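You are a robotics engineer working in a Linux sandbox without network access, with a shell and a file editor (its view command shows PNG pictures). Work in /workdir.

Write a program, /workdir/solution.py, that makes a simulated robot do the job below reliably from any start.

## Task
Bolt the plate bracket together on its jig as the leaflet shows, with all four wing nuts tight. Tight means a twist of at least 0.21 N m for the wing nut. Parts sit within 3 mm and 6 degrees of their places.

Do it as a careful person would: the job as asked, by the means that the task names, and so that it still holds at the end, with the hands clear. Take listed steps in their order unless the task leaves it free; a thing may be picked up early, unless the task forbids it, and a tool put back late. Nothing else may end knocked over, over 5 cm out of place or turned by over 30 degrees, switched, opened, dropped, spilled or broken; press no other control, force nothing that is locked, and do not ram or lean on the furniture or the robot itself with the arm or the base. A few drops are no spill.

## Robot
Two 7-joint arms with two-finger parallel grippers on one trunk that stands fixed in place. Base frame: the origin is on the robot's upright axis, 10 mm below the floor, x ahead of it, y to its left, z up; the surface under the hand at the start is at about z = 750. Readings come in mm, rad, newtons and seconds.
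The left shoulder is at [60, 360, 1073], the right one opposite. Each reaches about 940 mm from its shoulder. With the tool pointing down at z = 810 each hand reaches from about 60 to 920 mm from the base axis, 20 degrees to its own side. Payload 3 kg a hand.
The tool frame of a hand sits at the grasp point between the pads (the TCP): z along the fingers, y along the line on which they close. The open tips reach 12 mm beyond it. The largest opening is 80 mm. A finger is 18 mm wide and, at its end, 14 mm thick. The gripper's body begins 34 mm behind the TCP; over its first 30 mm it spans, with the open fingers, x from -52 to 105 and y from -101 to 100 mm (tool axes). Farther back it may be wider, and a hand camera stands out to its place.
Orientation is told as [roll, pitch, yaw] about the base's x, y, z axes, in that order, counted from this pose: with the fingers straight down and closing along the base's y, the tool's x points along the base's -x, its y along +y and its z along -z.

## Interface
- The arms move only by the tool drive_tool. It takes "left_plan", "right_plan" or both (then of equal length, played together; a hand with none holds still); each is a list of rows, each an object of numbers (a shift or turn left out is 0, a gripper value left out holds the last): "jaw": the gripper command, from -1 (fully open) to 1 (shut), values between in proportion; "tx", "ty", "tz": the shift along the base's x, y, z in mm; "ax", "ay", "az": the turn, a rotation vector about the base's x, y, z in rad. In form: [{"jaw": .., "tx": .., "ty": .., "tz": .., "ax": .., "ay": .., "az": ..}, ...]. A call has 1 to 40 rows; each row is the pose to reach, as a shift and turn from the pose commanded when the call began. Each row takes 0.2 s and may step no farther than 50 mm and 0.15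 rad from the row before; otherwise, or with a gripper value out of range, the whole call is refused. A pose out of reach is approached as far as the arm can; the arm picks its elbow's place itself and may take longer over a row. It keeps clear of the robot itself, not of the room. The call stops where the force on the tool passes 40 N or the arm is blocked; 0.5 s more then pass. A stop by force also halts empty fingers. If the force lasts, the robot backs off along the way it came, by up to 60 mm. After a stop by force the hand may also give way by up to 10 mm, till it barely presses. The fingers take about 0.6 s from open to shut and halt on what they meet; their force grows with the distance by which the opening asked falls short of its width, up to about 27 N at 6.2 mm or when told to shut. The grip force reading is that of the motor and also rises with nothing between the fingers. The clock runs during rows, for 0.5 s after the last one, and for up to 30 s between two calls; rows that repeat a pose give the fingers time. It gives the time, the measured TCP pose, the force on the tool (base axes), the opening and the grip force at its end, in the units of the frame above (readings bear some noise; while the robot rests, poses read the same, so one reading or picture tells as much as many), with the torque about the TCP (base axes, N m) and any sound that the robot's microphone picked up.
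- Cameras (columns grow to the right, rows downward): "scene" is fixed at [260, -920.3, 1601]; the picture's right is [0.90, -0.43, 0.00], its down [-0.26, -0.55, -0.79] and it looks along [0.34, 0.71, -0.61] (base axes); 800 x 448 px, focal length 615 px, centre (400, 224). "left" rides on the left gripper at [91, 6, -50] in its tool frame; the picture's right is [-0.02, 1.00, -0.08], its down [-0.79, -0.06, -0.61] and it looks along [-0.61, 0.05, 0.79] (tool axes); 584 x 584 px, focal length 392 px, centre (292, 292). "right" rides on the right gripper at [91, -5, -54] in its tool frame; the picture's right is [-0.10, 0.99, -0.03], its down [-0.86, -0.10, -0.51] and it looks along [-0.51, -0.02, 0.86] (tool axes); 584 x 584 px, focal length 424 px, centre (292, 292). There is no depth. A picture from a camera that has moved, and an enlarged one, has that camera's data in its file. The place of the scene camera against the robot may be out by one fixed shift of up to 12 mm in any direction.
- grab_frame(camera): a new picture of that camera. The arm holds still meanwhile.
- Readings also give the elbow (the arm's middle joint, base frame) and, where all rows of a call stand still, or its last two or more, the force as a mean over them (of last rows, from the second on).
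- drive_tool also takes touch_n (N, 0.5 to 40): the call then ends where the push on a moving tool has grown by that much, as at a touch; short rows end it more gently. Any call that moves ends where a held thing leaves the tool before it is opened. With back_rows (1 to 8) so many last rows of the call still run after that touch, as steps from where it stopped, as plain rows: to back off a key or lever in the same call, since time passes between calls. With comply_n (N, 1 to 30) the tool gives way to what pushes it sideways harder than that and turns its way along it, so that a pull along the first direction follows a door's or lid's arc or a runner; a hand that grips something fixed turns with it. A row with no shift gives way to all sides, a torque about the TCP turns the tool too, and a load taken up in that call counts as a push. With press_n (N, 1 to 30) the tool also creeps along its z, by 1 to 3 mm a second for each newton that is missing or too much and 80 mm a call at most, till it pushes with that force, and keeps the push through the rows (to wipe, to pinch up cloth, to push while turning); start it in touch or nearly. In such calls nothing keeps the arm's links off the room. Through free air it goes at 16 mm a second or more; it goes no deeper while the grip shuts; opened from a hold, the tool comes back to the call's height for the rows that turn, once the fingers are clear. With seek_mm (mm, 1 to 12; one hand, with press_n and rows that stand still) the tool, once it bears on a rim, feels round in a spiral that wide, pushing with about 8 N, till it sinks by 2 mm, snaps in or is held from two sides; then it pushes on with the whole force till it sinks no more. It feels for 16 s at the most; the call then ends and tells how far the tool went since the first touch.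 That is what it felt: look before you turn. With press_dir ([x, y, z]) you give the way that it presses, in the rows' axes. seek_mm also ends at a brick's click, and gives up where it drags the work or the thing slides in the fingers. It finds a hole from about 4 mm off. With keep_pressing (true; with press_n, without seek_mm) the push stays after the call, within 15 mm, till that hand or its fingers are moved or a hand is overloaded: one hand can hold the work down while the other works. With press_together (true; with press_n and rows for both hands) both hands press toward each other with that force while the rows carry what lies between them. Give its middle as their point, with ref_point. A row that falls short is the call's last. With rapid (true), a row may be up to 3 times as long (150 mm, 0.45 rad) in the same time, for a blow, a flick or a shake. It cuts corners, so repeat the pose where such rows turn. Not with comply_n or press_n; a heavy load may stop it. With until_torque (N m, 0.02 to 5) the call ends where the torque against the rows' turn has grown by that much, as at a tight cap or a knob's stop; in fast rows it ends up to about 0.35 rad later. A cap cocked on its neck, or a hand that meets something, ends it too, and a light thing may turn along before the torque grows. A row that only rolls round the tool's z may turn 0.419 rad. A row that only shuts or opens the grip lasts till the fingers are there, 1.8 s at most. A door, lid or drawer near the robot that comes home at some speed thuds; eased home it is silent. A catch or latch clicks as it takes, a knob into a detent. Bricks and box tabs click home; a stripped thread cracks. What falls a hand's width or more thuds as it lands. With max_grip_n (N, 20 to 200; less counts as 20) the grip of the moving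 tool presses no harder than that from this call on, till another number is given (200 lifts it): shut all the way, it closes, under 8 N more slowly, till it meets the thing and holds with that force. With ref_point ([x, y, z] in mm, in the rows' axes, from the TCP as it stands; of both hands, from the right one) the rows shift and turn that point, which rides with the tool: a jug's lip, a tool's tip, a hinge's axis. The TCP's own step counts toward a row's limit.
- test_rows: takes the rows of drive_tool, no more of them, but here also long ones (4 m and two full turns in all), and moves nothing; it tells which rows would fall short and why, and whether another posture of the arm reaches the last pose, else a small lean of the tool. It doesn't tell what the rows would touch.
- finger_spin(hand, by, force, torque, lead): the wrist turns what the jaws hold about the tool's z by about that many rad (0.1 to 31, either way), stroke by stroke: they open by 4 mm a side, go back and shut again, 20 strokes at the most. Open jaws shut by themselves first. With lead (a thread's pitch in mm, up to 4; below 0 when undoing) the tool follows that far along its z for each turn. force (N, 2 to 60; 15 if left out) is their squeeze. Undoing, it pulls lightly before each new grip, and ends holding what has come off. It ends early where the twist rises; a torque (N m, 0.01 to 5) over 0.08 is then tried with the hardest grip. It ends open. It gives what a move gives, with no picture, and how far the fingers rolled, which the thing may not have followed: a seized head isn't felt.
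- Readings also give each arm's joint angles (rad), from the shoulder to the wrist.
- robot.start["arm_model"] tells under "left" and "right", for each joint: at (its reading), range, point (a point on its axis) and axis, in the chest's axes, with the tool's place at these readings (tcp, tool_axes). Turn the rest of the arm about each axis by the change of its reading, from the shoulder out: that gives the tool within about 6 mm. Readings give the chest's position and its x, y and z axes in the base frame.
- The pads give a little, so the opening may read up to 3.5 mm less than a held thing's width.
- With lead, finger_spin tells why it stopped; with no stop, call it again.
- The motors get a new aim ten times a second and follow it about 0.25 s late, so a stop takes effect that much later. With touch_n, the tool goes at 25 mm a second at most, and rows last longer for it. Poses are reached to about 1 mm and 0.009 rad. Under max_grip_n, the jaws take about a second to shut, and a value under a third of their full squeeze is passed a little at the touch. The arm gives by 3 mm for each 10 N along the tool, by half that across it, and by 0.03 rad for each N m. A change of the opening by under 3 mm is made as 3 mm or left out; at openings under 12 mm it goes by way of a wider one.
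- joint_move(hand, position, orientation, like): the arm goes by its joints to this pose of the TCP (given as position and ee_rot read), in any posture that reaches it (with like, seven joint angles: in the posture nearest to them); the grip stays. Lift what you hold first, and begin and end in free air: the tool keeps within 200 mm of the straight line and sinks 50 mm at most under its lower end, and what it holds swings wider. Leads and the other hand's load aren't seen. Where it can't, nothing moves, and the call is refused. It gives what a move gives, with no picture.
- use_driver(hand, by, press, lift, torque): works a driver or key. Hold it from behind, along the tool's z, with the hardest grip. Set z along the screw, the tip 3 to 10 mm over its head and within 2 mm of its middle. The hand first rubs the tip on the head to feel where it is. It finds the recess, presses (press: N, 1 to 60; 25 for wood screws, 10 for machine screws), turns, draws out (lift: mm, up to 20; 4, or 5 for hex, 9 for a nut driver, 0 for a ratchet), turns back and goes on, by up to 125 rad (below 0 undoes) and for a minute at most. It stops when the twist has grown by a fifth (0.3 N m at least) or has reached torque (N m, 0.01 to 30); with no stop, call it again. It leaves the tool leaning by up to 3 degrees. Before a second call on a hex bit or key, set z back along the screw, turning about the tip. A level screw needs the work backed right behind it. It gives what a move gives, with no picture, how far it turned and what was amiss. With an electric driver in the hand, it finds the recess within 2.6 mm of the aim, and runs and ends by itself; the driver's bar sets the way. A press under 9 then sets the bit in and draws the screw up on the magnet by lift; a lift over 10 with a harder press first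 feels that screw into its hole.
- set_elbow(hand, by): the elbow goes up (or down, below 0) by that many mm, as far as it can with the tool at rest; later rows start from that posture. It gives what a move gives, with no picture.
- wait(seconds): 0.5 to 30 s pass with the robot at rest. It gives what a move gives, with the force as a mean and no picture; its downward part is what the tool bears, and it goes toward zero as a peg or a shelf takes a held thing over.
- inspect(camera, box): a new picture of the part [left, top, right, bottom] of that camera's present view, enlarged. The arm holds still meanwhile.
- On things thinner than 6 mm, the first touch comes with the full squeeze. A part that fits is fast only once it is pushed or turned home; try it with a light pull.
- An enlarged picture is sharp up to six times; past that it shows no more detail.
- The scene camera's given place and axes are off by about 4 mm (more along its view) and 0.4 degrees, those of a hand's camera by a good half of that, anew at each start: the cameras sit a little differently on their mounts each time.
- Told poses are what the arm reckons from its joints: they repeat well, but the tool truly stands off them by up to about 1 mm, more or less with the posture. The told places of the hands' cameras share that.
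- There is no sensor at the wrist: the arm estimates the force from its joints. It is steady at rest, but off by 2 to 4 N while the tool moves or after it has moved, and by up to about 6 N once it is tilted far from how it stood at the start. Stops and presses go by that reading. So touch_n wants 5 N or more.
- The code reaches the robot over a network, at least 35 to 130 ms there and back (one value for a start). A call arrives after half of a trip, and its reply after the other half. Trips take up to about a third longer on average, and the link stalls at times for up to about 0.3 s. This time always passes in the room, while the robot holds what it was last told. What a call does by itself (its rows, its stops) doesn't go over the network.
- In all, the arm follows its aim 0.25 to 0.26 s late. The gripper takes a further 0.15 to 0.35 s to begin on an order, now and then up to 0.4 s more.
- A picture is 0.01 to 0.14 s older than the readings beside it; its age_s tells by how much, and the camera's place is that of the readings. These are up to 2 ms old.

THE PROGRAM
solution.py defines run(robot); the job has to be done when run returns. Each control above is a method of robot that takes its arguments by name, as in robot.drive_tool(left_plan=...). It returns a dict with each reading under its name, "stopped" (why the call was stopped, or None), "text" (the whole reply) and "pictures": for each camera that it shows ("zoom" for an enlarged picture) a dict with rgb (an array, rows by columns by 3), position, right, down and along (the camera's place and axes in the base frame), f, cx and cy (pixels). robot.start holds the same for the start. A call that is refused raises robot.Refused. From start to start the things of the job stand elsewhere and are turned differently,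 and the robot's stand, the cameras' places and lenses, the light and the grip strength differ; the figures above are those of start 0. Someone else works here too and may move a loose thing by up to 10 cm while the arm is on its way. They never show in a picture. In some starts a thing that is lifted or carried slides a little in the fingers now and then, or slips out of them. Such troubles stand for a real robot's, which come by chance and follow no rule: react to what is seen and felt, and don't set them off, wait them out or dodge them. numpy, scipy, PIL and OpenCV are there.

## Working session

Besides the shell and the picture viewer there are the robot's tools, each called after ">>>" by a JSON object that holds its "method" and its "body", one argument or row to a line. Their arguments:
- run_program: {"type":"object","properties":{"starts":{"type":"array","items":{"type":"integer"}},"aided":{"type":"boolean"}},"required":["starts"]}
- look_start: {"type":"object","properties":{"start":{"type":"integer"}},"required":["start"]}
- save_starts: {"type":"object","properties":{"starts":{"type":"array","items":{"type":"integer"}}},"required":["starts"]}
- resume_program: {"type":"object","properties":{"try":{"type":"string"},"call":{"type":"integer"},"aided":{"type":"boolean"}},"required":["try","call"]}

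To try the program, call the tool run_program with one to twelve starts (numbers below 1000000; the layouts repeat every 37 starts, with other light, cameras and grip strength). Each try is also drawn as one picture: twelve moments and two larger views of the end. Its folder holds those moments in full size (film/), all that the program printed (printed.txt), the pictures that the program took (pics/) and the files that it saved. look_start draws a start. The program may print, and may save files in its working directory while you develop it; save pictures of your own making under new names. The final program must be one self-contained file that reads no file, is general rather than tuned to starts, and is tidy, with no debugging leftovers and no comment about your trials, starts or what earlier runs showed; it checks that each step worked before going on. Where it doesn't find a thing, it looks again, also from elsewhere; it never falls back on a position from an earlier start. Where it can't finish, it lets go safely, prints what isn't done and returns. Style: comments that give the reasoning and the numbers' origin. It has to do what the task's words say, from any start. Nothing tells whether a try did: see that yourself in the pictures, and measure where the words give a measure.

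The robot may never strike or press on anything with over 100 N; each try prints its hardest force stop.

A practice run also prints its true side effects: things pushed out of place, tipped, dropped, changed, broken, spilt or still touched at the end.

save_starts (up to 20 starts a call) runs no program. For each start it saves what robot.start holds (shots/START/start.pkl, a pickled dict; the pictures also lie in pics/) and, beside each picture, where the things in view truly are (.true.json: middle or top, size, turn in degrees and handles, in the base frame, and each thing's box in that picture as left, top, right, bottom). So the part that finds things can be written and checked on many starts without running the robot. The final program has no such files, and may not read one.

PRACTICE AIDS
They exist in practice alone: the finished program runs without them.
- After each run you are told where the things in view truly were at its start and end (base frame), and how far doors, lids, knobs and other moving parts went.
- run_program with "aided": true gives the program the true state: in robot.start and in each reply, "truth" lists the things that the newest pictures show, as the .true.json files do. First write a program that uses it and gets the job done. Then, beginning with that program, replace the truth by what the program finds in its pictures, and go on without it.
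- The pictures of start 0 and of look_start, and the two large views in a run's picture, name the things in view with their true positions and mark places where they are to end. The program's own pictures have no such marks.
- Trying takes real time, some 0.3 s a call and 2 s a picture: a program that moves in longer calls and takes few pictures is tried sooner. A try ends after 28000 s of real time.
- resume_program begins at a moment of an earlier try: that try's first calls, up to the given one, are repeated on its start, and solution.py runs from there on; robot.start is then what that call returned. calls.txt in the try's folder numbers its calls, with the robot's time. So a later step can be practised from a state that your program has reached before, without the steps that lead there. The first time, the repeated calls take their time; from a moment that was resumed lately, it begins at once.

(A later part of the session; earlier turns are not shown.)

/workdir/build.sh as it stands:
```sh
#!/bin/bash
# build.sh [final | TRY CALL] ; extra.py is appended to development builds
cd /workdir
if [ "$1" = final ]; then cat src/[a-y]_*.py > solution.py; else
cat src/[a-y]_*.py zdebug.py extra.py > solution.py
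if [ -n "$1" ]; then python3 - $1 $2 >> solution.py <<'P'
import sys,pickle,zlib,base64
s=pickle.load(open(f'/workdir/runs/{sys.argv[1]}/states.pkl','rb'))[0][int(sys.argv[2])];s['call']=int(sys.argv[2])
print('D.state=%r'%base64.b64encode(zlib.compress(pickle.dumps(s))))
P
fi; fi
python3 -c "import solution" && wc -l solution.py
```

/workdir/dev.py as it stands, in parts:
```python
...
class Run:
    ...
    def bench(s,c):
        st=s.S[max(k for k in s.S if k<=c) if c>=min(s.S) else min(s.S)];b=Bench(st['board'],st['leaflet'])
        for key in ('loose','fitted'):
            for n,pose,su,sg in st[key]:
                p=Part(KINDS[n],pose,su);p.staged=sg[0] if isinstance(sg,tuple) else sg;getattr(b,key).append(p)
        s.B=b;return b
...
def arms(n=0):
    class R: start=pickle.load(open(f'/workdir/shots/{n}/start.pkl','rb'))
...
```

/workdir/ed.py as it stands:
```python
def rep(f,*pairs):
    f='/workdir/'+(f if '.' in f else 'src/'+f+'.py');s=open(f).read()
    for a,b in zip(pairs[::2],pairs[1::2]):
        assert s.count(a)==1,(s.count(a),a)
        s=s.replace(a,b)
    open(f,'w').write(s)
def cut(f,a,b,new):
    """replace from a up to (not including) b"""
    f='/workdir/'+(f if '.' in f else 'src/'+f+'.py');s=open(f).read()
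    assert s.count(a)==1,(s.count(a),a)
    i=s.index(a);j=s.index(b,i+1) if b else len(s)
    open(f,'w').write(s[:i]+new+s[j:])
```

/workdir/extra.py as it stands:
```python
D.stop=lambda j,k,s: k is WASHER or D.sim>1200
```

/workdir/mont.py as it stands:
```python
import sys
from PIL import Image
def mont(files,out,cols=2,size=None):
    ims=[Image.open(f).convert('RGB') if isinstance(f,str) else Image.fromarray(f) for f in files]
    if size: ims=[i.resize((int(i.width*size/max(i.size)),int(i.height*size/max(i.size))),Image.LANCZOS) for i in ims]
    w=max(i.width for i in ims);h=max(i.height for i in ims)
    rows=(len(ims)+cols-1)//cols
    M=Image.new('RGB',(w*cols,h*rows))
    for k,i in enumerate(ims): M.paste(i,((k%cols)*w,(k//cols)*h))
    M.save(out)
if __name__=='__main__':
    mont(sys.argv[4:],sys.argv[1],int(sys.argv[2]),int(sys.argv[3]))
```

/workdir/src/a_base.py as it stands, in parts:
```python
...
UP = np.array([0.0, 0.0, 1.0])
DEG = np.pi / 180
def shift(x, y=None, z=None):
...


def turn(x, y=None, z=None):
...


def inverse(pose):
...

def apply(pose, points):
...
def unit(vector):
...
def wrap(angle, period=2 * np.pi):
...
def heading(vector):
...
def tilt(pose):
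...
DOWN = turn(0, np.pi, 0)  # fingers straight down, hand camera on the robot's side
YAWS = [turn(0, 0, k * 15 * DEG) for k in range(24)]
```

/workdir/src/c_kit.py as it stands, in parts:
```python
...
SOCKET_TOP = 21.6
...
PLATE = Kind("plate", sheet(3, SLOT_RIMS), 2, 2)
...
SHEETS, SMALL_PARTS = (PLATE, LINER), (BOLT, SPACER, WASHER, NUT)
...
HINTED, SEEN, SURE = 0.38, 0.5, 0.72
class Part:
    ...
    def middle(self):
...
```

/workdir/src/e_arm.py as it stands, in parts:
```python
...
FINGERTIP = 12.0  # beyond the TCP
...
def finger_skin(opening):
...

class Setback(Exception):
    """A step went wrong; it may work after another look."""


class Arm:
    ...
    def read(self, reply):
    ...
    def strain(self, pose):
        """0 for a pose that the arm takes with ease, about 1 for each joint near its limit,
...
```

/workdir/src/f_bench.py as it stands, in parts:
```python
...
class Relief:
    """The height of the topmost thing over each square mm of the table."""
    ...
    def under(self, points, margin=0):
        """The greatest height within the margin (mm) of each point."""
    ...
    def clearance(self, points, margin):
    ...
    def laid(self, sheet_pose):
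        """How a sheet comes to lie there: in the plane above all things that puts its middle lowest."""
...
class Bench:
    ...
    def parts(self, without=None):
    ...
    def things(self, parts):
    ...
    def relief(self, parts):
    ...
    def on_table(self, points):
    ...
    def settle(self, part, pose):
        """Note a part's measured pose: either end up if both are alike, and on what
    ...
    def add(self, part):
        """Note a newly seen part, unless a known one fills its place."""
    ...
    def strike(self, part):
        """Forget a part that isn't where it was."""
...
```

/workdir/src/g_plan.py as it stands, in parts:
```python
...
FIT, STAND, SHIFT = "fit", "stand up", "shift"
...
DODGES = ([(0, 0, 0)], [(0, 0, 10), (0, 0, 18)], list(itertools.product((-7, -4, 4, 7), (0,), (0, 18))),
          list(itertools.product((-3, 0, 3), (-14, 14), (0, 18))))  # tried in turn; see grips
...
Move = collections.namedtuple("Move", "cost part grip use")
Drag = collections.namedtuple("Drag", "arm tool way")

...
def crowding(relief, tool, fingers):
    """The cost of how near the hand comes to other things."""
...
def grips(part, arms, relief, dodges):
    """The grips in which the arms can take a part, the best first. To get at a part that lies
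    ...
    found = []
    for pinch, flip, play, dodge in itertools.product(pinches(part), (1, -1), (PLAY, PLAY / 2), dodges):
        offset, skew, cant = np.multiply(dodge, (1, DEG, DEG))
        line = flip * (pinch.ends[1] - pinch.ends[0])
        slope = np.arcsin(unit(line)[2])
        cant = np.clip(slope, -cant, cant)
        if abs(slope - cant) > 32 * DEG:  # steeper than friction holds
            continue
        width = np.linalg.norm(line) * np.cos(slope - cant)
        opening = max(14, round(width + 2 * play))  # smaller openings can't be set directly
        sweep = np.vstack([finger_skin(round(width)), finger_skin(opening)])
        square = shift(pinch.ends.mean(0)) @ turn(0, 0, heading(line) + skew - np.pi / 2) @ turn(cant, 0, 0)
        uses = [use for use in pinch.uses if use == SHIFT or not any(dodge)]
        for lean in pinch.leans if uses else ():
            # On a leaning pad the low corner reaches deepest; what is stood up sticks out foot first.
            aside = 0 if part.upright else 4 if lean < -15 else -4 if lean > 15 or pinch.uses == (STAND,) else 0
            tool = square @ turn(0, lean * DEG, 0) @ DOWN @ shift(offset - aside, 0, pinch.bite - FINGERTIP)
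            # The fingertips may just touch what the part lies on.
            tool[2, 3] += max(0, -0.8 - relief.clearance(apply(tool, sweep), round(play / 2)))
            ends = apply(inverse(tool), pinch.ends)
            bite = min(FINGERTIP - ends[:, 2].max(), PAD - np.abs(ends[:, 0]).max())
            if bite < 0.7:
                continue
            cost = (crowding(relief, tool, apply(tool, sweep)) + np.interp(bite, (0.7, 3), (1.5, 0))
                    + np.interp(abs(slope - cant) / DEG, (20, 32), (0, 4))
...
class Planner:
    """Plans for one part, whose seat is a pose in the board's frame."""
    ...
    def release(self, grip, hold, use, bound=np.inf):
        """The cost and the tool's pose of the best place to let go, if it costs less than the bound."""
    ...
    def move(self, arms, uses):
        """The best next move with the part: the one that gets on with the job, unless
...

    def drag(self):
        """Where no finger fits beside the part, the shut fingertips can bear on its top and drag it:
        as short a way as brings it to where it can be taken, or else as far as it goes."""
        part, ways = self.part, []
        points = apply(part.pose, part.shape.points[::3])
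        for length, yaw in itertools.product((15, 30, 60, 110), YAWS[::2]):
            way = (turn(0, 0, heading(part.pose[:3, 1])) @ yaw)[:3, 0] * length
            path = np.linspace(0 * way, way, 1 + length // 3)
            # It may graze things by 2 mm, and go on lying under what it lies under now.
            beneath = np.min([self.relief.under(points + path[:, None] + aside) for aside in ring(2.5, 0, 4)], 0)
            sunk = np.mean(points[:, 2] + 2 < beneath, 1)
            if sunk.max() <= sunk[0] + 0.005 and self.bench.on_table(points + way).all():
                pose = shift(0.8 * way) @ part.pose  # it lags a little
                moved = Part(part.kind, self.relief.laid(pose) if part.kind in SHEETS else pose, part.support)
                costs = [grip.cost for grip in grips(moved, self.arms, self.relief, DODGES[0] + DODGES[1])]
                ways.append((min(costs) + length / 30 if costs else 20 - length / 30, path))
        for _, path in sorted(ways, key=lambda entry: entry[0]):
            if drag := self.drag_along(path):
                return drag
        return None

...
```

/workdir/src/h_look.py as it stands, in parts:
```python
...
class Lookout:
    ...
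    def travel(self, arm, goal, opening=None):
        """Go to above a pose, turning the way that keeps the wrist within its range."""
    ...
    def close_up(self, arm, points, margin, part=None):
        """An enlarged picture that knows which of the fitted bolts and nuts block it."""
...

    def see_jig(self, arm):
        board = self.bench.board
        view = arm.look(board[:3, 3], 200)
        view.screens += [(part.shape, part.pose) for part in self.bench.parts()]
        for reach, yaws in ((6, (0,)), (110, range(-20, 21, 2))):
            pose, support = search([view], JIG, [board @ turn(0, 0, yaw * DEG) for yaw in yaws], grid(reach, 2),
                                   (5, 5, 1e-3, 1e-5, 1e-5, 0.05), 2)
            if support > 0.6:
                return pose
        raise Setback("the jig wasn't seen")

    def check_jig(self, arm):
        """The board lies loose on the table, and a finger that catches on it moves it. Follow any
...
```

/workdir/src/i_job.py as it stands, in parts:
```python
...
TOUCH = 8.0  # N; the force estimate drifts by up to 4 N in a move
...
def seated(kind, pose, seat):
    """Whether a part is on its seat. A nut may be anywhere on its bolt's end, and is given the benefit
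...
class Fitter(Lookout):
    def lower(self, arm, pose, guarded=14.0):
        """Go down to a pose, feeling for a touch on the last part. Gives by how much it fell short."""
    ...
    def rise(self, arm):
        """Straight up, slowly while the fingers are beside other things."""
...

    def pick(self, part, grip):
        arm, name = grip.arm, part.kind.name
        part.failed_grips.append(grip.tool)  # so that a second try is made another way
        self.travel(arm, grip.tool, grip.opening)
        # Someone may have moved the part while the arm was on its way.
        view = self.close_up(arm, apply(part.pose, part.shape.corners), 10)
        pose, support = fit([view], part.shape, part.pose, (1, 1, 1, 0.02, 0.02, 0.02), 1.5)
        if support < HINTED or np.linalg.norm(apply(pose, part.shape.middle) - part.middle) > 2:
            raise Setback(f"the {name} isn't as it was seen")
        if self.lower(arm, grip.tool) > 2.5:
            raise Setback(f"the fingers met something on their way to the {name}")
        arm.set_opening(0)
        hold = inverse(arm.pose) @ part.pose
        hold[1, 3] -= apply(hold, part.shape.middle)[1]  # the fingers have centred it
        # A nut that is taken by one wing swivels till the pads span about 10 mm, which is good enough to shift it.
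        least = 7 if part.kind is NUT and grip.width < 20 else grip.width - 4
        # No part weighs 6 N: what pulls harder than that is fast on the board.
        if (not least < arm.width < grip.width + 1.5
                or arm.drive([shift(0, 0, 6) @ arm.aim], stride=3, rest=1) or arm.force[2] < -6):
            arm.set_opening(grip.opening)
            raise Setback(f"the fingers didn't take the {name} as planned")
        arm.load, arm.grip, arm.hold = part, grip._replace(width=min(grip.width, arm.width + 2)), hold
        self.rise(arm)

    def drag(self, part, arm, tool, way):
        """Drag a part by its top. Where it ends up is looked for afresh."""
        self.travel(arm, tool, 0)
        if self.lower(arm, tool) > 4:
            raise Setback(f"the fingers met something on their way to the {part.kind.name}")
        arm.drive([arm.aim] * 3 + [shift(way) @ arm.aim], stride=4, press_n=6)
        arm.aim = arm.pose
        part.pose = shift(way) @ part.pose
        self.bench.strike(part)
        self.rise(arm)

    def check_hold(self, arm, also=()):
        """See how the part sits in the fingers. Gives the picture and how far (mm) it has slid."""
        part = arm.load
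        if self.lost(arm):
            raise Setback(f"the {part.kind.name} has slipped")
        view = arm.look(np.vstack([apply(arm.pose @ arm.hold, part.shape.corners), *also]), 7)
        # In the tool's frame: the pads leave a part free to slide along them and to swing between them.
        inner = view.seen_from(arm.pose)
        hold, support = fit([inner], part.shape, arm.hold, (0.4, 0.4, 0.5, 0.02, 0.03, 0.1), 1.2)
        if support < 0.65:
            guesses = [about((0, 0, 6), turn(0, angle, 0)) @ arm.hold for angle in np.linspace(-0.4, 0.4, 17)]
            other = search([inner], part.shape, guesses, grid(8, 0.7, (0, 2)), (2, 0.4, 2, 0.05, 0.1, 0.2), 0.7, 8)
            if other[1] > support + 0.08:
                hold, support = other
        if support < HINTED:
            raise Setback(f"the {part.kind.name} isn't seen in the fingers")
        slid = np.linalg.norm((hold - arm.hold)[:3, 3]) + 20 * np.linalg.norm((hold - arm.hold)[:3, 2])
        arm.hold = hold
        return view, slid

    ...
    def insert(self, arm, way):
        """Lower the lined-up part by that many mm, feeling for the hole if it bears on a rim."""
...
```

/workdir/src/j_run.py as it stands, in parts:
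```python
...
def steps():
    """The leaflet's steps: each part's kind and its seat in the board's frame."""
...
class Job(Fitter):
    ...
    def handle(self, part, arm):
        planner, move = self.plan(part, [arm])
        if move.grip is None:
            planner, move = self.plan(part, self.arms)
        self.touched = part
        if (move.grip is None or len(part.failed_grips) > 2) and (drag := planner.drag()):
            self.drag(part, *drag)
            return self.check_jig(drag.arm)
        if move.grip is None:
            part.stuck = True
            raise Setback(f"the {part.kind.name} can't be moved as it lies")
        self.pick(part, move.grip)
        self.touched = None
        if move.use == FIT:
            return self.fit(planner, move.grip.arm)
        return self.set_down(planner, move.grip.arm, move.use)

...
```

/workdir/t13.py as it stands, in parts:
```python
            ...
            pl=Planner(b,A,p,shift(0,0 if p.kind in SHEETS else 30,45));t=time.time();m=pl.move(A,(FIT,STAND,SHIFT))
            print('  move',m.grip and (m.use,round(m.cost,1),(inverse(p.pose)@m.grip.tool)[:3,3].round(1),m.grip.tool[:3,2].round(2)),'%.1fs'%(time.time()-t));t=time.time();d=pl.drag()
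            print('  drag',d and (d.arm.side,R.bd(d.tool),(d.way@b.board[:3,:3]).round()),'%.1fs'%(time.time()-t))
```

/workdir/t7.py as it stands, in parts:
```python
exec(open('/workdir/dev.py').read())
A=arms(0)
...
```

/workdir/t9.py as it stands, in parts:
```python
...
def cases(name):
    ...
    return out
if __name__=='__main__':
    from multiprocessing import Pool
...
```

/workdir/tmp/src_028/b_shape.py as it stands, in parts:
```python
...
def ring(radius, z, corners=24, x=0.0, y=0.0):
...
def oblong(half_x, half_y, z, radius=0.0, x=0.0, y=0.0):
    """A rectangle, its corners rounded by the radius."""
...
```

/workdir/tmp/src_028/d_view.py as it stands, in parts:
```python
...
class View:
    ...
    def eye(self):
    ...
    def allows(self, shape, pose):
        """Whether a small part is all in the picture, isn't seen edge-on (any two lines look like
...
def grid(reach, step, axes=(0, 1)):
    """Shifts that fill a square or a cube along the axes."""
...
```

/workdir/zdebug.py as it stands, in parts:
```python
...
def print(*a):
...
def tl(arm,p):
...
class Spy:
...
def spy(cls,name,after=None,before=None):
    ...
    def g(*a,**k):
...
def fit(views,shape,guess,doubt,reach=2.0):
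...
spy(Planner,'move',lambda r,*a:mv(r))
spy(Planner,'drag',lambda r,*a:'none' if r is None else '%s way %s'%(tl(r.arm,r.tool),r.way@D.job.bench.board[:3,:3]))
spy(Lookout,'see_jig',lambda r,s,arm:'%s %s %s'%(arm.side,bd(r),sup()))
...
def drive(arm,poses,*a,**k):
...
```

View /workdir/tmp/a.png

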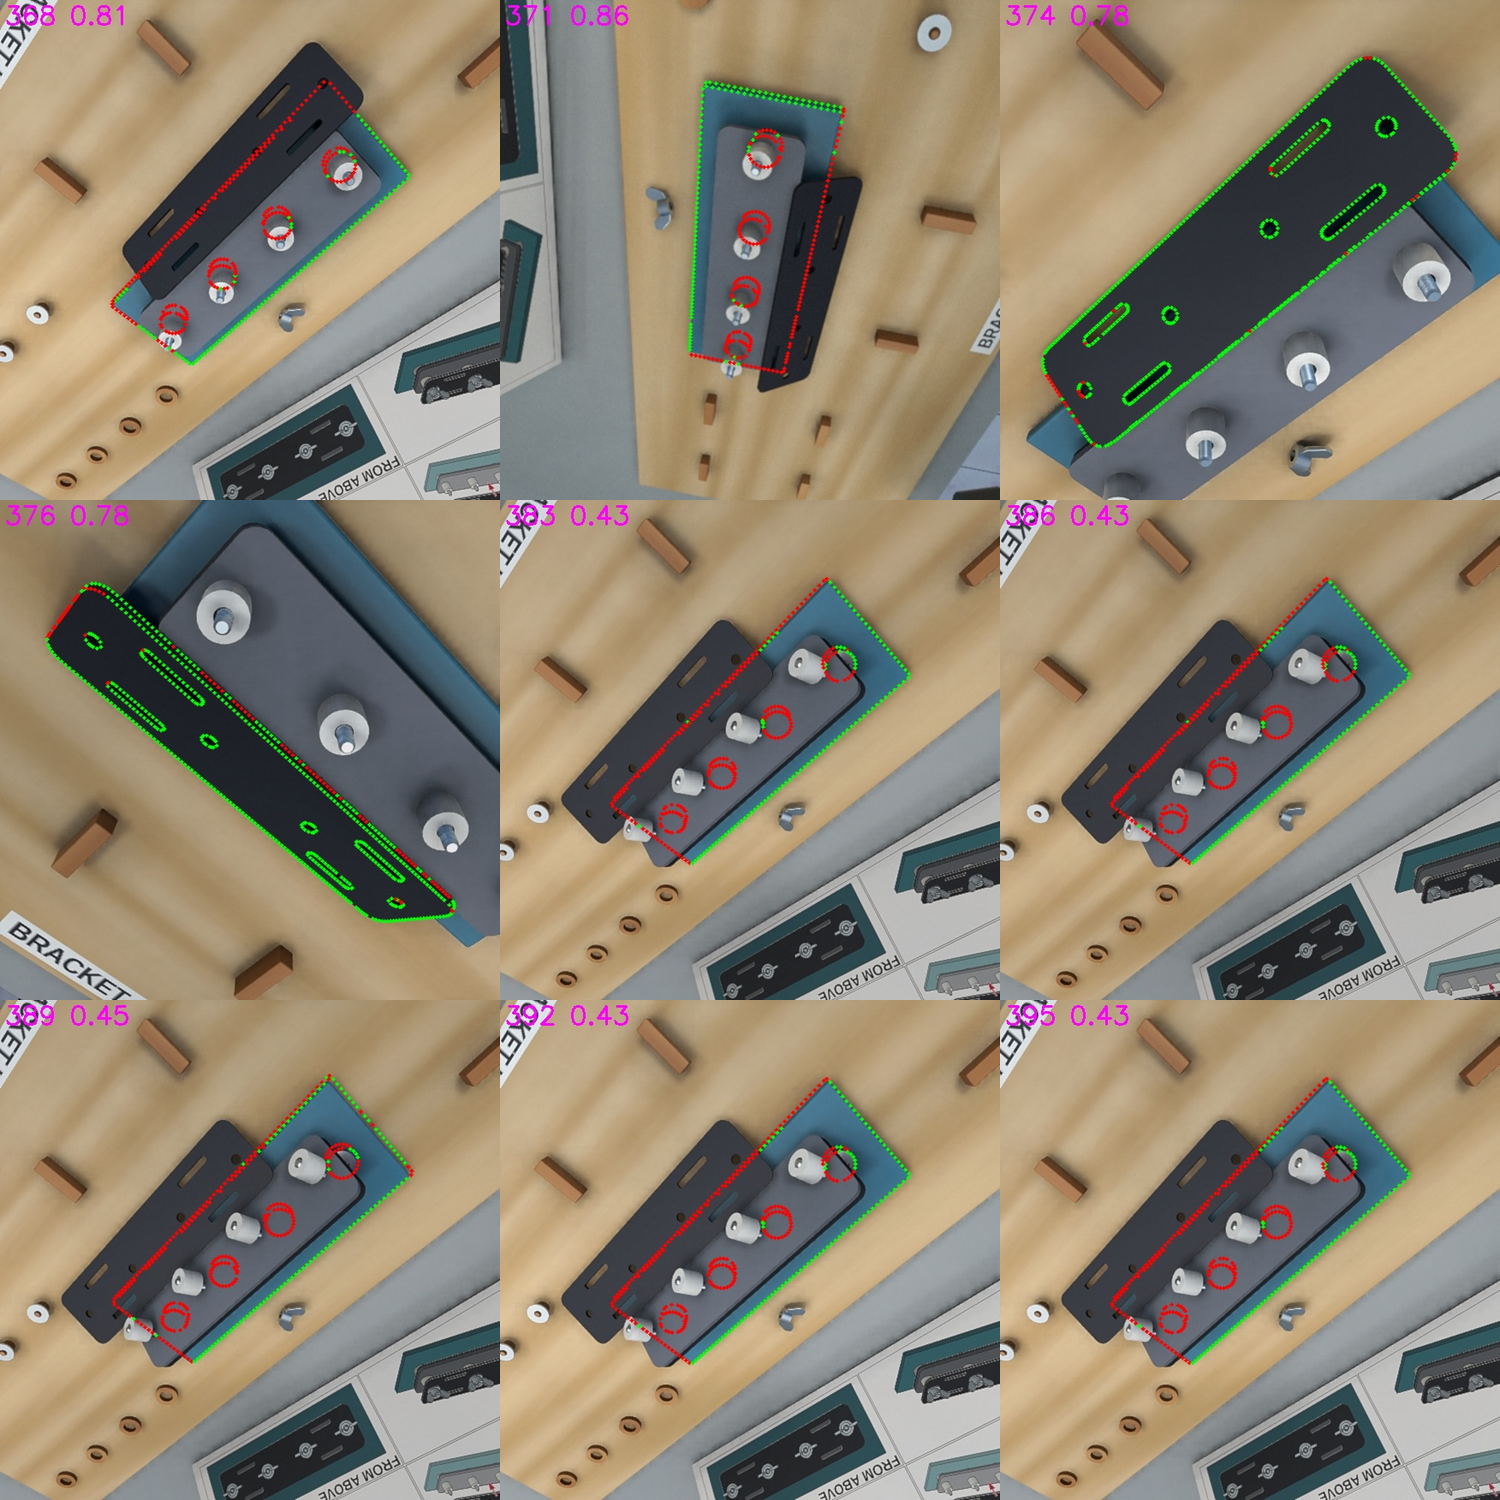

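```bash
cd /workdir && cat > tmp/e.py <<'E'
import sys;sys.path.insert(0,'/workdir')
from ed import *
rep('g_plan','Drag = collections.namedtuple("Drag", "arm tool way")','Nudge = collections.namedtuple("Nudge", "arm tool way press")')
cut('g_plan','    def drag(self):',None,'''    def slides(self):
        """Free paths on which the part can slide: first the shortest ones to where it can be taken, then the longest."""
        part, paths = self.part, []
        points = apply(part.pose, part.shape.points[::3])
        for length, yaw in itertools.product((20, 40, 70, 110), YAWS[::6 if part.kind in SHEETS else 2]):
            way = (turn(0, 0, heading(part.pose[:3, 1])) @ yaw)[:3, 0] * length
            path = np.linspace(0 * way, way, 1 + length // 3)
            # It may graze things by 2 mm, and go on lying under what it lies under now.
            beneath = np.min([self.relief.under(points + path[:, None] + aside) for aside in ring(2.5, 0, 4)], 0)
            sunk = np.mean(points[:, 2] + 2 < beneath, 1)
            if sunk.max() <= sunk[0] + 0.005 and self.bench.on_table(points + way).all():
                pose = shift(path[-3]) @ part.pose  # the fingers start a little behind it
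                moved = Part(part.kind, self.relief.laid(pose) if part.kind in SHEETS else pose, part.support)
                costs = [grip.cost for grip in grips(moved, self.arms, self.relief, DODGES[0] + DODGES[1])]
                from_jig = np.linalg.norm(moved.middle - self.bench.board[:3, 3])
                paths.append((min(costs) + length / 30 if costs else 30 - (length + from_jig) / 60, path))
        return [path for _, path in sorted(paths, key=lambda entry: entry[0])]

    def pushes(self, own, path):
        """Poses of the shut fingers squarely behind the part, as low as the path allows."""
        part, ahead = self.part, turn(0, 0, heading(path[-1]))
        for aside, yaw in itertools.product((0, 3, -3, 6, -6, 9, -9), YAWS[::6]):
            tool = shift(part.middle) @ ahead @ shift(0, aside, 0) @ yaw @ DOWN
            while own.clearance(apply(tool, SHUT_TIPS), 4) < 0:
                tool = shift(-ahead[:3, 0]) @ tool
            tool[2, 3] = self.relief.under(apply(tool, SHUT_TIPS) + path[:, None], 2).max() + 0.3 + FINGERTIP
            if tool[2, 3] - FINGERTIP < part.middle[2] - 0.7:
                yield tool, None

    def drags(self, own, path):
        """Poses of the shut fingers on top of the part, nearest to its middle first. Not for
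        what may bear on the stack: 1 N on its edge tips it."""
        part, found = self.part, []
        for yaw, aside in itertools.product(YAWS, grid(24, 2)) if own.heights.max() < self.bench.level + SOCKET_TOP else ():
            tool = shift(part.middle + aside) @ turn(0, 0, heading(path[-1])) @ yaw @ DOWN
            tips = apply(tool, SHUT_TIPS)
            tops = own.under(tips)
            borne = tops > tops.max() - 0.5
            if borne.sum() > 1 and tops.max() > self.relief.under(tips + path[:, None], 2).max() + 0.5:
                tool[2, 3] = tops.max() + FINGERTIP
                found.append((np.linalg.norm((tips[borne].mean(0) - part.middle)[:2]) + np.linalg.norm(aside) / 5, tool))
        yield from ((tool, 5) for _, tool in sorted(found, key=lambda entry: entry[0]))

    def nudge(self):
        """Where the fingers can't get round the part, a push or a drag that touches nothing else."""
        own, fingers = Relief(0, [(self.part.shape, self.part.pose)]), finger_skin(0)
        for path in self.slides():
            for tool, press in itertools.chain(self.pushes(own, path), self.drags(own, path)):
                poses = [shift(step) @ tool for step in path]
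                arm = min(self.arms, key=lambda arm: arm.strain(poses[0]) + arm.strain(poses[-1]))
                if all(arm.strain(pose) + crowding(self.relief, pose, apply(pose, fingers)) < 3
                       and self.relief.clearance(apply(pose, fingers), 2) > 0 for pose in poses):
                    return Nudge(arm, tool, path[-1], press)
        return None


''')
rep('e_arm','''class Setback(''','''SHUT_TIPS = finger_skin(0)[finger_skin(0)[:, 2] == FINGERTIP]


class Setback(''')
cut('i_job','    def drag(self','    def check_hold','''    def nudge(self, part, arm, tool, way, press):
        """Push or drag a part with the shut fingers. Where it ends up is looked for afresh."""
        self.travel(arm, tool, 0)
        self.check_place(arm, part)
        if self.lower(arm, tool) > 2.5:
            raise Setback(f"the fingers met something on their way to the {part.kind.name}")
        arm.drive([tool] * 3 + [shift(way) @ tool], stride=4, **({"press_n": press} if press else {"touch_n": TOUCH}))
        arm.aim = arm.pose
        part.pose = shift((arm.pose - tool)[:3, 3]) @ part.pose
        self.bench.strike(part)
        arm.drive([shift(2 * UP - 3 * unit(way) * (not press)) @ arm.aim], rest=1)
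        self.rise(arm)

''')
rep('i_job','''        # Someone may have moved the part while the arm was on its way.
        view = self.close_up(arm, apply(part.pose, part.shape.corners), 10)
        pose, support = fit([view], part.shape, part.pose, (1, 1, 1, 0.02, 0.02, 0.02), 1.5)
        if support < HINTED or np.linalg.norm(apply(pose, part.shape.middle) - part.middle) > 2:
            raise Setback(f"the {name} isn't as it was seen")
''','''        self.check_place(arm, part)
''','''    def pick(self, part, grip):
''','''    def check_place(self, arm, part):
        """Someone may have moved the part while the arm was on its way."""
        view = self.close_up(arm, apply(part.pose, part.shape.corners), 10)
        pose, support = fit([view], part.shape, part.pose, (1, 1, 1, 0.02, 0.02, 0.02), 1.5)
        if support < HINTED or np.linalg.norm(apply(pose, part.shape.middle) - part.middle) > 2:
            raise Setback(f"the {part.kind.name} isn't as it was seen")

    def pick(self, part, grip):
''','''        self.travel(arm, tool, 0)
        self.check_place(arm, part)
''','''        self.travel(arm, tool, 0)
''')
rep('j_run','''(drag := planner.drag()):
            self.drag(part, *drag)
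            return self.check_jig(drag.arm)''','''(nudge := planner.nudge()):
            self.nudge(part, *nudge)
            return self.check_jig(nudge.arm)''')
rep('h_look','''    def see_jig(self, arm):
''','''    def see_jig(self, arm):
        """The jig's pose from the arm's overview; the last one seen, if too much of it is covered."""
''','''        raise Setback("the jig wasn't seen")
''','''        if arm.jig_seen is None:
            raise Setback("the jig wasn't seen")
        return arm.jig_seen
''')
rep('zdebug.py',"spy(Planner,'drag',lambda r,*a:'none' if r is None else '%s way %s'%(tl(r.arm,r.tool),","spy(Planner,'nudge',lambda r,*a:'none' if r is None else '%s %s way %s'%(tl(r.arm,r.tool),r.press,")
rep('t13.py','pl.drag()','pl.nudge()','d.arm.side,','d.arm.side,d.press,')
E
python3 tmp/e.py; python3 t13.py 028_start75:364:plate 028_start81:340:plate 028_start87:396:plate 028_start90:238:liner 028_start91:639:plate 028_start86:999:plate 028_start82:818:wing
./build.sh 028_start75 364
```

```text
028_start75 [-47.4  26.3  16.6] t35.5 y-179.9
  move None 0.2s
  drag ('left', None, '[-47.9 -96.7  22.3] t180.0 y-11.4', array([ -0., 110.,  -0.])) 0.4s
028_start81 [-58.3  23.9   7.2] t14.4 y179.7
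  move None 0.3s
  drag ('left', None, '[-59.3 -99.1  12.3] t180.0 y-13.8', array([  1., 110.,  -0.])) 0.4s
028_start87 [ -2.8 152.2  12.6] t26.5 y54.9
  move None 0.3s
  drag None 3.3s
028_start90 [-41.9  20.4  16.3] t35.2 y0.3
  move None 0.2s
  drag ('left', None, '[ -42.9 -103.6   22.3] t180.0 y-63.1', array([ -0., 110.,  -0.])) 0.4s
028_start91 [-60.2  59.1   7.1] t9.8 y-0.8
  move ('shift', np.float64(5.5), array([ 0.8, 88. ,  6.4]), array([ 0., -0., -1.])) 0.1s
  drag ('left', 5, '[-68.4  60.   22.4] t180.0 y-3.1', array([-20.,   0.,  -0.])) 1.3s
028_start86 [-48.    0.9   8.7] t18.7 y-0.1
  move None 0.3s
  drag ('left', 5, '[-56.5   1.7  24.2] t180.0 y-39.1', array([-70.,   0.,  -0.])) 2.4s
028_start82 [-242.1 -206.6   -3.4] t89.9 y6.0
  move None 0.2s
  drag ('left', 5, '[-233.9 -205.7   15.1] t180.0 y-3.7', array([-12.,  16.,  -0.])) 0.9s
2156 solution.py
```

>>> {"method": "resume_program", "body": {
  "try": "028_start75",
  "call": 364
}}

```text
start 75: the program ran to its end; ended at 819 s after 62 calls; force stops 0; side effects: none; picture: runs/030_start75/film.png
truly, at the start (base frame, mm): slim bracket plate middle [587.0, 198.0, 760.0], turned -92.0 degrees; grey felt liner middle [689.0, 399.0, 761.0], turned 161.0 degrees; slim bracket plate middle [693.0, 500.0, 760.0], turned 173.0 degrees; long bolt middle [824.0, -182.0, 755.0], turned -91.0 degrees; white spacer middle [530.0, 236.0, 752.0], turned -180.0 degrees; wide washer middle [632.0, 26.0, 755.0], turned 78.0 degrees; long bolt middle [600.0, -16.0, 764.0], turned -114.0 degrees; white spacer middle [565.0, -34.0, 752.0], turned 57.0 degrees; wide washer middle [630.0, -31.0, 755.0], turned -107.0 degrees; long bolt middle [510.0, -123.0, 764.0], turned -156.0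 degrees; white spacer middle [553.0, -105.0, 752.0], turned -73.0 degrees; wide washer middle [628.0, -89.0, 755.0], turned -111.0 degrees; long bolt middle [632.0, -177.0, 764.0], turned -11.0 degrees; white spacer middle [526.0, -34.0, 752.0], turned 159.0 degrees; wide washer middle [627.0, -147.0, 755.0], turned 69.0 degrees; wing nut middle [510.0, 64.0, 751.0], turned -5.0 degrees
truly, at the end (base frame, mm): slim bracket plate middle [723.0, 195.0, 768.0], turned -92.0 degrees; grey felt liner middle [723.0, 195.0, 772.0], turned 88.0 degrees; slim bracket plate middle [723.0, 194.0, 792.0], turned 88.0 degrees; long bolt middle [725.0, 284.0, 782.0], turned -92.0 degrees; white spacer middle [720.0, 105.0, 782.0], turned 179.0 degrees; wide washer middle [632.0, 26.0, 755.0], turned 78.0 degrees; long bolt middle [720.0, 104.0, 782.0], turned -152.0 degrees; white spacer middle [722.0, 165.0, 782.0], turned 73.0 degrees; wide washer middle [630.0, -31.0, 755.0], turned -107.0 degrees; long bolt middle [721.0, 164.0, 782.0], turned -152.0 degrees; white spacer middle [725.0, 285.0, 782.0], turned -39.0 degrees; wide washer middle [628.0, -89.0, 755.0], turned -111.0 degrees; long bolt middle [723.0, 224.0, 782.0], turned -31.0 degrees; white spacer middle [723.0, 225.0, 782.0], turned -167.0 degrees; wide washer middle [627.0, -147.0, 755.0], turned 69.0 degrees; wing nut middle [512.0, 63.0, 751.0], turned -5.0 degrees
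[426] fitted 11 real 128 MB 360
```

```bash
cd /workdir && W=220 ./lg 030 75 0 999 "survey\|choose\|identify ->.*None\|move -> none" | head -50; ./tr 030 75 377 383
```

```text
368 see_jig -> left [-0.7 -0.3 -0. ] t0.0 y0.0 [0.75]
371 see_jig -> right [-1.7 0.2 -0. ] t0.0 y0.1 [0.89]
376 measure -> left [-47.2 26.1 16.29] t35.5 y-179.8 [0.82]
376 nudge -> L [-47.8 -97.8 22.31] lean0 roll-158 None way [-0.2 110. -0.01]
379 lower -> -0.0 L [-47.8 -97.8 22.31] lean0 roll-158
384 see_jig -> left [-0.7 -0.3 -0. ] t0.0 y0.0 [0.45]
386 identify_sheet -> plate [-66.9 130.1 5.61] t12.3 y179.9 0.90
390 measure -> left [-67.5 129.3 5.77] t12.0 y-180.0 [0.86]
390 move -> shift plate at [-67.5 129.3 5.77] t12.0 y-180.0 cost 4.4 grip 1.2 L [-67.8 151.3 12.21] lean0 roll-91
394 measure -> left [-67.7 129.3 5.49] t11.9 y-180.0 [0.86]
394 move -> shift plate at [-67.7 129.3 5.49] t11.9 y-180.0 cost 4.3 grip 1.1 L [-68.0 151.3 11.93] lean0 roll-91
398 lower -> 0.2 L [-68.0 151.3 11.93] lean0 roll-91
401 pick -> w 54.0 hold [-22.3 0.3 6.73]
402 check_hold -> [0.4 -0.3 0.18] [-0.0 -0.1 0.08] [0.81]
404 check_hold -> [0.1 -0.0 -0.03] [0.0 -0.0 0.03] [0.91]
406 lower -> -0.6 L [-61.6 311.4 21.58] lean12 roll-15
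408 move -> fit plate at [-40.2 309.7 14.16] t0.4 y-90.1 cost 0.0 grip 0.0 L [-40.2 309.7 20.66] lean0 roll-15
412 measure -> left [-39.1 310.5 14.66] t0.4 y-90.2 [0.85]
412 move -> fit plate at [-39.1 310.5 14.66] t0.4 y-90.2 cost 0.0 grip 0.0 L [-39.1 310.5 21.16] lean0 roll-15
416 lower -> -0.3 L [-39.1 310.5 21.16] lean0 roll-15
419 pick -> w 55.2 hold [0.1 0.0 6.15]
421 check_hold -> [0.6 -0.1 0.15] [0.0 -0.6 -0.4 ] [0.79]
422 line_up -> part at [-1.5 -0.8 58.67] t0.1 y-179.9 [0.79]
423 lower -> 1.3 L [-0.9 -1.1 51.75] lean1 roll-78
426 note_fitted -> plate 11 real 128
426 fit -> ['[-0.7 -0.5 45.98] t0.6 y179.8'] [0.69]
426 !! fitted 11 real 128 MB 360
377 725.8 l at [-47.9 -98.5 90.4] r-158 err [0. 0.6 0.5] [-0.2 -0.2 -0.1] F [0.3 0.7 0. ] 0.31 w 0.0 
378 727.3 l at [-48. -98.2 35.3] r-158 err [0.1 0.3 1. ] [-0.2 -0.2 -0.2] F [1.2 0.1 0.7] 0.43 w 0.0 
379 728.8 l at [-47.7 -98. 22.3] r-158 err [-0.2 0.1 0.1] [-0.1 -0.1 -0.2] F [1.6 0. -0.9] 0.27 w 0.0 
380 735.6 l at [-47.9 12.1 22.2] r-168 err [-0.2 0.1 0.1] [-0. -0.1 -0.1] F [0.7 -1.5 -0.8] 0.21 w 0.0 
381 736.7 l at [-48. 9.3 23.1] r-167 err [0.1 -0.2 1.1] [-0.1 0. 0. ] F [-1.9 -1.8 -2.1] 0.11 w 0.0 
382 738.5 l at [-48. 8.9 90.4] r-167 err [0.1 0.2 0.5] [0. 0. 0.] F [-0.4 0.9 -1.2] 0.11 w 0.0 
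383 744.3 l at [-45. 40.9 299.2] r-33 err [-0.4 0.3 0.7] [0. 0. -0.] F [-1.8 0.4 -0.8] 0.08 w 69.6 
```

```bash
cd /workdir && python3 -c "import mujoco" 2>&1 | tail -1; cat > tmp/e.py <<'E'
import sys;sys.path.insert(0,'/workdir')
from ed import *
rep('g_plan','''            sunk = np.mean(points[:, 2] + 2 < beneath, 1)
            if sunk.max() <= sunk[0] + 0.005 and self''','''            sunk = points[:, 2] + 2 < beneath
            if np.mean(sunk & ~sunk[0], 1).max() < 0.01 and self''')
E
python3 tmp/e.py; cat > tmp/g.py <<'E'
exec(open('dev.py').read())
A=arms(0)
for n,c in (('028_start87',396),('028_start86',999)):
  R=Run(n);b=R.bench(c)
  p=[p for p in b.loose if p.kind is PLATE][0];q=inverse(b.board)@p.pose
  print(q[:3,:3].round(2),apply(q,oblong(28,104,0)).round())
  pl=Planner(b,A,p,shift(0,0,45))
  for d in DODGES:
    G=grips(p,A,pl.relief,d);print(len(G),[(round(g.cost,1),(inverse(p.pose)@g.tool)[1,3].round(),pl.release(g,inverse(g.tool)@p.pose,SHIFT)[0]) for g in G[:3]])
  print([(s[-1]@b.board[:3,:3]).round() for s in pl.slides()])
E
PYTHONPATH=. python3 tmp/g.py
```

```text
Traceback (most recent call last):
  File "/workdir/tmp/g.py", line 1, in <module>
    exec(open('dev.py').read())
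    ~~~~^^^^^^^^^^^^^^^^^^^^^^^
  File "<string>", line 3, in <module>
  File "<string>", line 7, in <module>
ModuleNotFoundError: No module named 'cv2'
```

```bash
cd /workdir && cat > tmp/e.py <<'E'
import sys;sys.path.insert(0,'/workdir')
from ed import *
rep('g_plan','''        width = np.linalg.norm(line) * np.cos(slope - cant)
''','''        width = np.linalg.norm(line) * np.cos(slope - cant)
        depth = pinch.bite + width / 2 * np.tan(abs(slope - cant)) - FINGERTIP
''','shift(offset - aside, 0, pinch.bite - FINGERTIP)','shift(offset - aside, 0, depth)')
E
python3 tmp/e.py; python3 g_.py | grep -v "^ *\[" ; rm g_.py
cat > t14.py <<'E'
# my own drop model (shapes from src) -> does the planner find a way to get the part back?
exec(open('/workdir/dev.py').read())
import mujoco
def world(b,part):
    B=inverse(b.board);meshes=[];geoms=[]
    def g(shape,pose):
        out=''
        for s in shape.solids:
            meshes.append('<mesh name="m%d" vertex="%s"/>'%(len(meshes),' '.join('%.5f'%x for x in apply(pose,np.vstack(s)).ravel()/1000)))
            out+='<geom type="mesh" mesh="m%d"/>'%(len(meshes)-1)
        return out
    st=''.join(g(s,B@p) for s,p in b.things(b.parts(part)))
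    return mujoco.MjModel.from_xml_string('<mujoco><option timestep="0.001"><flag multiccd="enable"/></option><default><geom friction="0.5 0.002 0.0002" condim="6" solref="0.004 1" density="3000"/></default><worldbody><geom type="plane" size="2 2 1" pos="0 0 -0.009"/><geom type="box" size="0.1645 0.389 0.0045" pos="-0.0605 0 -0.0045"/>%s<body><freejoint/>%s</body></worldbody><asset>%s</asset></mujoco>'%(st,g(part.shape,np.eye(4)),''.join(meshes)))
def fall(m,pose,vel,rng):
    d=mujoco.MjData(m);d.qpos[:3]=pose[:3,3]/1000;d.qpos[3:]=Rotation.from_matrix(pose[:3,:3]).as_quat()[[3,0,1,2]];d.qvel[:3]=vel;d.qvel[3:]=rng.normal(0,1.5,3)
    mujoco.mj_step(m,d,2000);p=shift(d.qpos[:3]*1000);p[:3,:3]=Rotation.from_quat(d.qpos[[4,5,6,3]]).as_matrix();return p
if __name__=='__main__':
  rng=np.random.default_rng(int(sys.argv[3]));A=arms(0);names=sys.argv[1].split(',');cases=[]
  for n in ('028_start76','028_start77','028_start89','028_start82'):
    R=Run(n);seen=set()
    for c in sorted(R.S):
        k=len(R.S[c]['fitted'])
        if k<19 and k not in seen and list(steps())[k][0].name[-3:] in [x[-3:] for x in names]: seen.add(k);cases.append((R,c,k))
  res=collections.Counter();bad=[]
  for i in range(int(sys.argv[2])):
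    R,c,k=cases[rng.integers(len(cases))];b=R.bench(c);kind,seat=list(steps())[k]
    p=rng.choice([p for p in b.loose if p.kind is kind]);q=inverse(b.board)@p.pose
    s=np.clip(rng.uniform(-.15,1.3),0,1);a,e=q[:3,3]*(1,1,0),seat[:3,3]*(1,1,0)
    pose=shift(a+(e-a)*s+(0,0,79)+rng.normal(0,1.5,3))@turn(0,0,wrap(heading(q[:3,0]),np.pi)*(1-s))@turn(rng.normal(0,.05,3))
    end=fall(world(b,p),pose,unit(e-a)*.2*(0<s<1),rng);b.settle(p,b.board@end)
    pl=Planner(b,A,p,seat);t=time.time()
    if seated(kind,p.pose,b.board@seat): r='seated'
    elif (m:=pl.move(A,(FIT,STAND,SHIFT))).grip: r=m.use
    elif (d:=pl.nudge()): r='drag' if d.press else 'push'
    else: r='NONE'
    res[kind.name,r]+=1
    if r in('NONE','drag','push'): print(i,r,kind.name,k,apply(inverse(b.board),p.middle).round(),'t%.0f y%.0f'%(tilt(p.pose)/DEG,heading(end[:3,0 if kind in SHEETS else 2])/DEG),d and (d.way@b.board[:3,:3]).round(),'%.1fs'%(time.time()-t),flush=True);bad.append((R.dir.split('/')[-1],c,b.loose.index(p),p.pose,r))
  print(sorted(res.items()));pickle.dump(bad,open('tmp/bad_%s.pkl'%names[0],'wb'))
E
python3 t14.py plate,liner 150 0 > tmp/o1 2>&1 & python3 t14.py washer,spacer,nut,bolt 250 0 > tmp/o2 2>&1; wait; cat tmp/o1 tmp/o2
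```

```text
27 [(np.float64(3.2), np.float64(22.0), inf), (np.float64(3.4), np.float64(44.0), inf), (np.float64(4.0), np.float64(23.0), inf)]
0 []
55 [(np.float64(2.8), np.float64(26.0), inf), (np.float64(2.9), np.float64(29.0), inf), (np.float64(3.3), np.float64(27.0), inf)]
33 [(np.float64(3.4), np.float64(44.0), inf), (np.float64(3.4), np.float64(44.0), inf), (np.float64(4.1), np.float64(66.0), inf)]
0 []
0 []
0 []
0 []
Still running in the background as job /tmp/bash_jobs.1000/54be6562b62b (pid 6909).
```

```bash
cd /workdir && sleep 120; cat tmp/o1 tmp/o2
```

```text
6 push liner 5 [-54.  16.  15.] t26 y-0 [-0. 40. -0.] 0.8s
7 push plate 4 [12.  2. 37.] t74 y1 [20.  0.  0.] 0.6s
9 push liner 5 [-46.   6.  17.] t31 y0 [-0. 70. -0.] 0.8s
10 push liner 5 [-10.   5.  49.] t55 y0 [-20.  -0.  -0.] 0.7s
12 push plate 4 [15. -8. 36.] t62 y-0 [20. -0.  0.] 0.8s
15 push plate 10 [60. -4.  8.] t13 y-1 [ -2. -70.   0.] 1.2s
20 push plate 10 [53. 13. 16.] t32 y0 [-0. 70. -0.] 1.0s
22 drag plate 4 [-48.  -8.  15.] t6 y-179 [-40.  -1.  -0.] 3.0s
26 push liner 5 [-57.  67.  15.] t27 y-7 [ 2. 20.  0.] 1.8s
28 push liner 5 [12.  3. 48.] t52 y1 [20.  0.  0.] 1.7s
35 push liner 5 [-11.   3.  48.] t53 y-0 [-20.   0.  -0.] 1.2s
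36 push liner 5 [-9. -2. 50.] t58 y0 [-20.  -0.  -0.] 1.4s
38 push plate 4 [50. -1. 10.] t18 y179 [ -1. -70.  -0.] 1.2s
39 push plate 10 [-66.  12.   8.] t10 y4 [-3. 40.  0.] 0.7s
45 push liner 5 [-48.  28.  16.] t29 y-1 [  1. 110.  -0.] 0.8s
48 drag plate 10 [55. -6.  9.] t15 y-0 [ 0. 70.  0.] 2.6s
50 push plate 4 [-14.  -3.  37.] t67 y0 [-20.  -0.  -0.] 0.3s
51 push plate 4 [-13.   2.  37.] t68 y-0 [-20.  -0.  -0.] 0.3s
53 push liner 5 [-46.  11.  17.] t31 y0 [-0. 40. -0.] 0.9s
55 push plate 10 [-52.  -4.  16.] t32 y0 [-0. 70. -0.] 0.9s
56 push plate 10 [-27. 147.  16.] t32 y-29 [-17.  10.  -0.] 3.5s
57 push liner 5 [-47.  33.  17.] t31 y1 [-1. 70.  0.] 0.9s
58 push liner 5 [-56.  71.  15.] t27 y-6 [ 2. 20.  0.] 1.7s
59 push plate 10 [ 61. -32.   8.] t13 y-0 [ -0. -70.  -0.] 2.6s
62 push plate 10 [-46.   5.  18.] t38 y-0 [ 0. 70.  0.] 0.6s
64 push liner 5 [43. -7. 18.] t35 y-1 [ -0. -20.   0.] 0.9s
65 push plate 10 [59.  8.  8.] t13 y1 [-2. 70. -0.] 1.2s
69 push liner 5 [ 49. -21.  16.] t28 y-0 [  -0. -110.   -0.] 1.1s
75 drag plate 4 [-48.  -0.  11.] t19 y180 [  -0. -110.    0.] 2.1s
76 push plate 10 [57.  1.  9.] t14 y-0 [  -1. -110.    0.] 1.0s
77 push liner 5 [-19. 170.  15.] t26 y50 [-31.  26.  -0.] 2.4s
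81 push liner 5 [-53.  17.  15.] t26 y-0 [ 0. 40. -0.] 0.8s
83 push liner 5 [10.  1. 49.] t55 y-0 [-40.   0.  -0.] 1.3s
85 push liner 5 [-53.  58.  15.] t26 y-0 [-0. 20. -0.] 2.4s
87 push plate 10 [-60.   3.   8.] t13 y1 [ -2. 110.  -0.] 0.8s
89 push plate 10 [-55.  -0.   9.] t15 y0 [ -0. 110.  -0.] 0.7s
90 drag plate 10 [60. -3.  8.] t13 y-0 [  1. 110.   0.] 3.1s
91 push plate 10 [-61.  23.   8.] t13 y0 [-0. 40.  0.] 0.8s
94 push plate 10 [-58.   6.   8.] t14 y1 [-1. 70. -0.] 0.8s
98 push plate 10 [-62.   1.   8.] t12 y3 [-3. 70. -0.] 0.7s
104 push liner 5 [53.  1. 15.] t26 y0 [   0. -110.   -0.] 1.3s
108 push liner 5 [-44. 122.  15.] t27 y-28 [18. -9. -0.] 1.9s
111 push plate 10 [-54.  -4.  16.] t32 y-0 [ -0. -70.  -0.] 1.1s
112 push liner 5 [-43.   2.  17.] t33 y-0 [ 0. 70. -0.] 0.5s
115 drag plate 4 [-48.  -4.  15.] t6 y-179 [-40.  -1.  -0.] 2.8s
116 push liner 5 [11. -4. 49.] t55 y0 [40.  0.  0.] 0.8s
132 push liner 5 [-25. 124.  16.] t30 y-65 [63. 30.  0.] 4.2s
134 push plate 10 [-61.   7.   8.] t13 y-1 [  2. 110.   0.] 0.7s
136 push plate 4 [-95.   1.  10.] t17 y2 [-2. 70.  0.] 2.5s
138 push plate 10 [-57.   5.   9.] t14 y-1 [ 1. 70. -0.] 0.8s
140 push plate 4 [-22.   7.  32.] t50 y0 [-20.  -0.  -0.] 0.8s
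143 push plate 10 [-58.  -2.   9.] t14 y-1 [ 1. 70. -0.] 0.7s
144 drag plate 4 [-83.  -0.   9.] t15 y-4 [-40.   3.  -0.] 2.1s
145 push liner 5 [45. 12. 17.] t31 y0 [-0. 40.  0.] 1.4s
146 push plate 10 [-77.  -5.   2.] t0 y-0 [ 1. 70.  0.] 0.6s
148 push plate 4 [-10.  76.  42.] t70 y-12 [-40.   3.  -0.] 1.5s
149 drag liner 5 [59. 17. 10.] t13 y2 [-1. 40. -0.] 2.1s
[(('liner', 'drag'), 1), (('liner', 'fit'), 12), (('liner', 'push'), 23), (('liner', 'shift'), 18), (('plate', 'drag'), 6), (('plate', 'fit'), 37), (('plate', 'push'), 27), (('plate', 'shift'), 26)]
25 drag washer 13 [-29. -61.  11.] t0 y-140 [-40.   3.  -0.] 10.8s
47 NONE washer 14 [-17.  39.  31.] t0 y113 None 8.9s
56 drag washer 14 [-56. -83.   1.] t0 y-101 [-35. -19.  -0.] 5.3s
59 drag wing nut 18 [  8. 133.   7.] t88 y-129 [-29.  28.  -0.] 6.0s
89 drag washer 14 [-51. -20.   6.] t39 y180 [-20.   4.  -0.] 9.0s
121 drag washer 13 [-48. -79.   8.] t53 y180 [-29.  28.  -0.] 9.5s
130 drag bolt 3 [ 52. -38.   4.] t93 y101 [23. 66.  0.] 22.8s
135 push wing nut 16 [-17. -93.  57.] t0 y-143 [  7. -19.   0.] 7.6s
144 NONE washer 12 [ -60. -182.   -9.] t4 y-78 None 54.2s
179 NONE washer 14 [-23. -36.  30.] t0 y167 None 19.5s
202 NONE washer 14 [-21.  17.  30.] t0 y120 None 16.0s
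217 NONE washer 13 [-7.  3. 30.] t0 y-166 None 22.7s
228 NONE wing nut 17 [ -24. -111.   20.] t52 y8 None 8.1s
243 drag washer 12 [ -24. -113.   11.] t0 y-22 [-37. -15.  -0.] 33.0s
[(('bolt', 'drag'), 1), (('bolt', 'fit'), 1), (('bolt', 'shift'), 50), (('bolt', 'stand up'), 8), (('spacer', 'fit'), 36), (('spacer', 'shift'), 9), (('spacer', 'stand up'), 24), (('washer', 'NONE'), 5), (('washer', 'drag'), 5), (('washer', 'fit'), 45), (('washer', 'shift'), 6), (('wing nut', 'NONE'), 1), (('wing nut', 'drag'), 1), (('wing nut', 'fit'), 21), (('wing nut', 'push'), 1), (('wing nut', 'shift'), 24), (('wing nut', 'stand up'), 12)]
```

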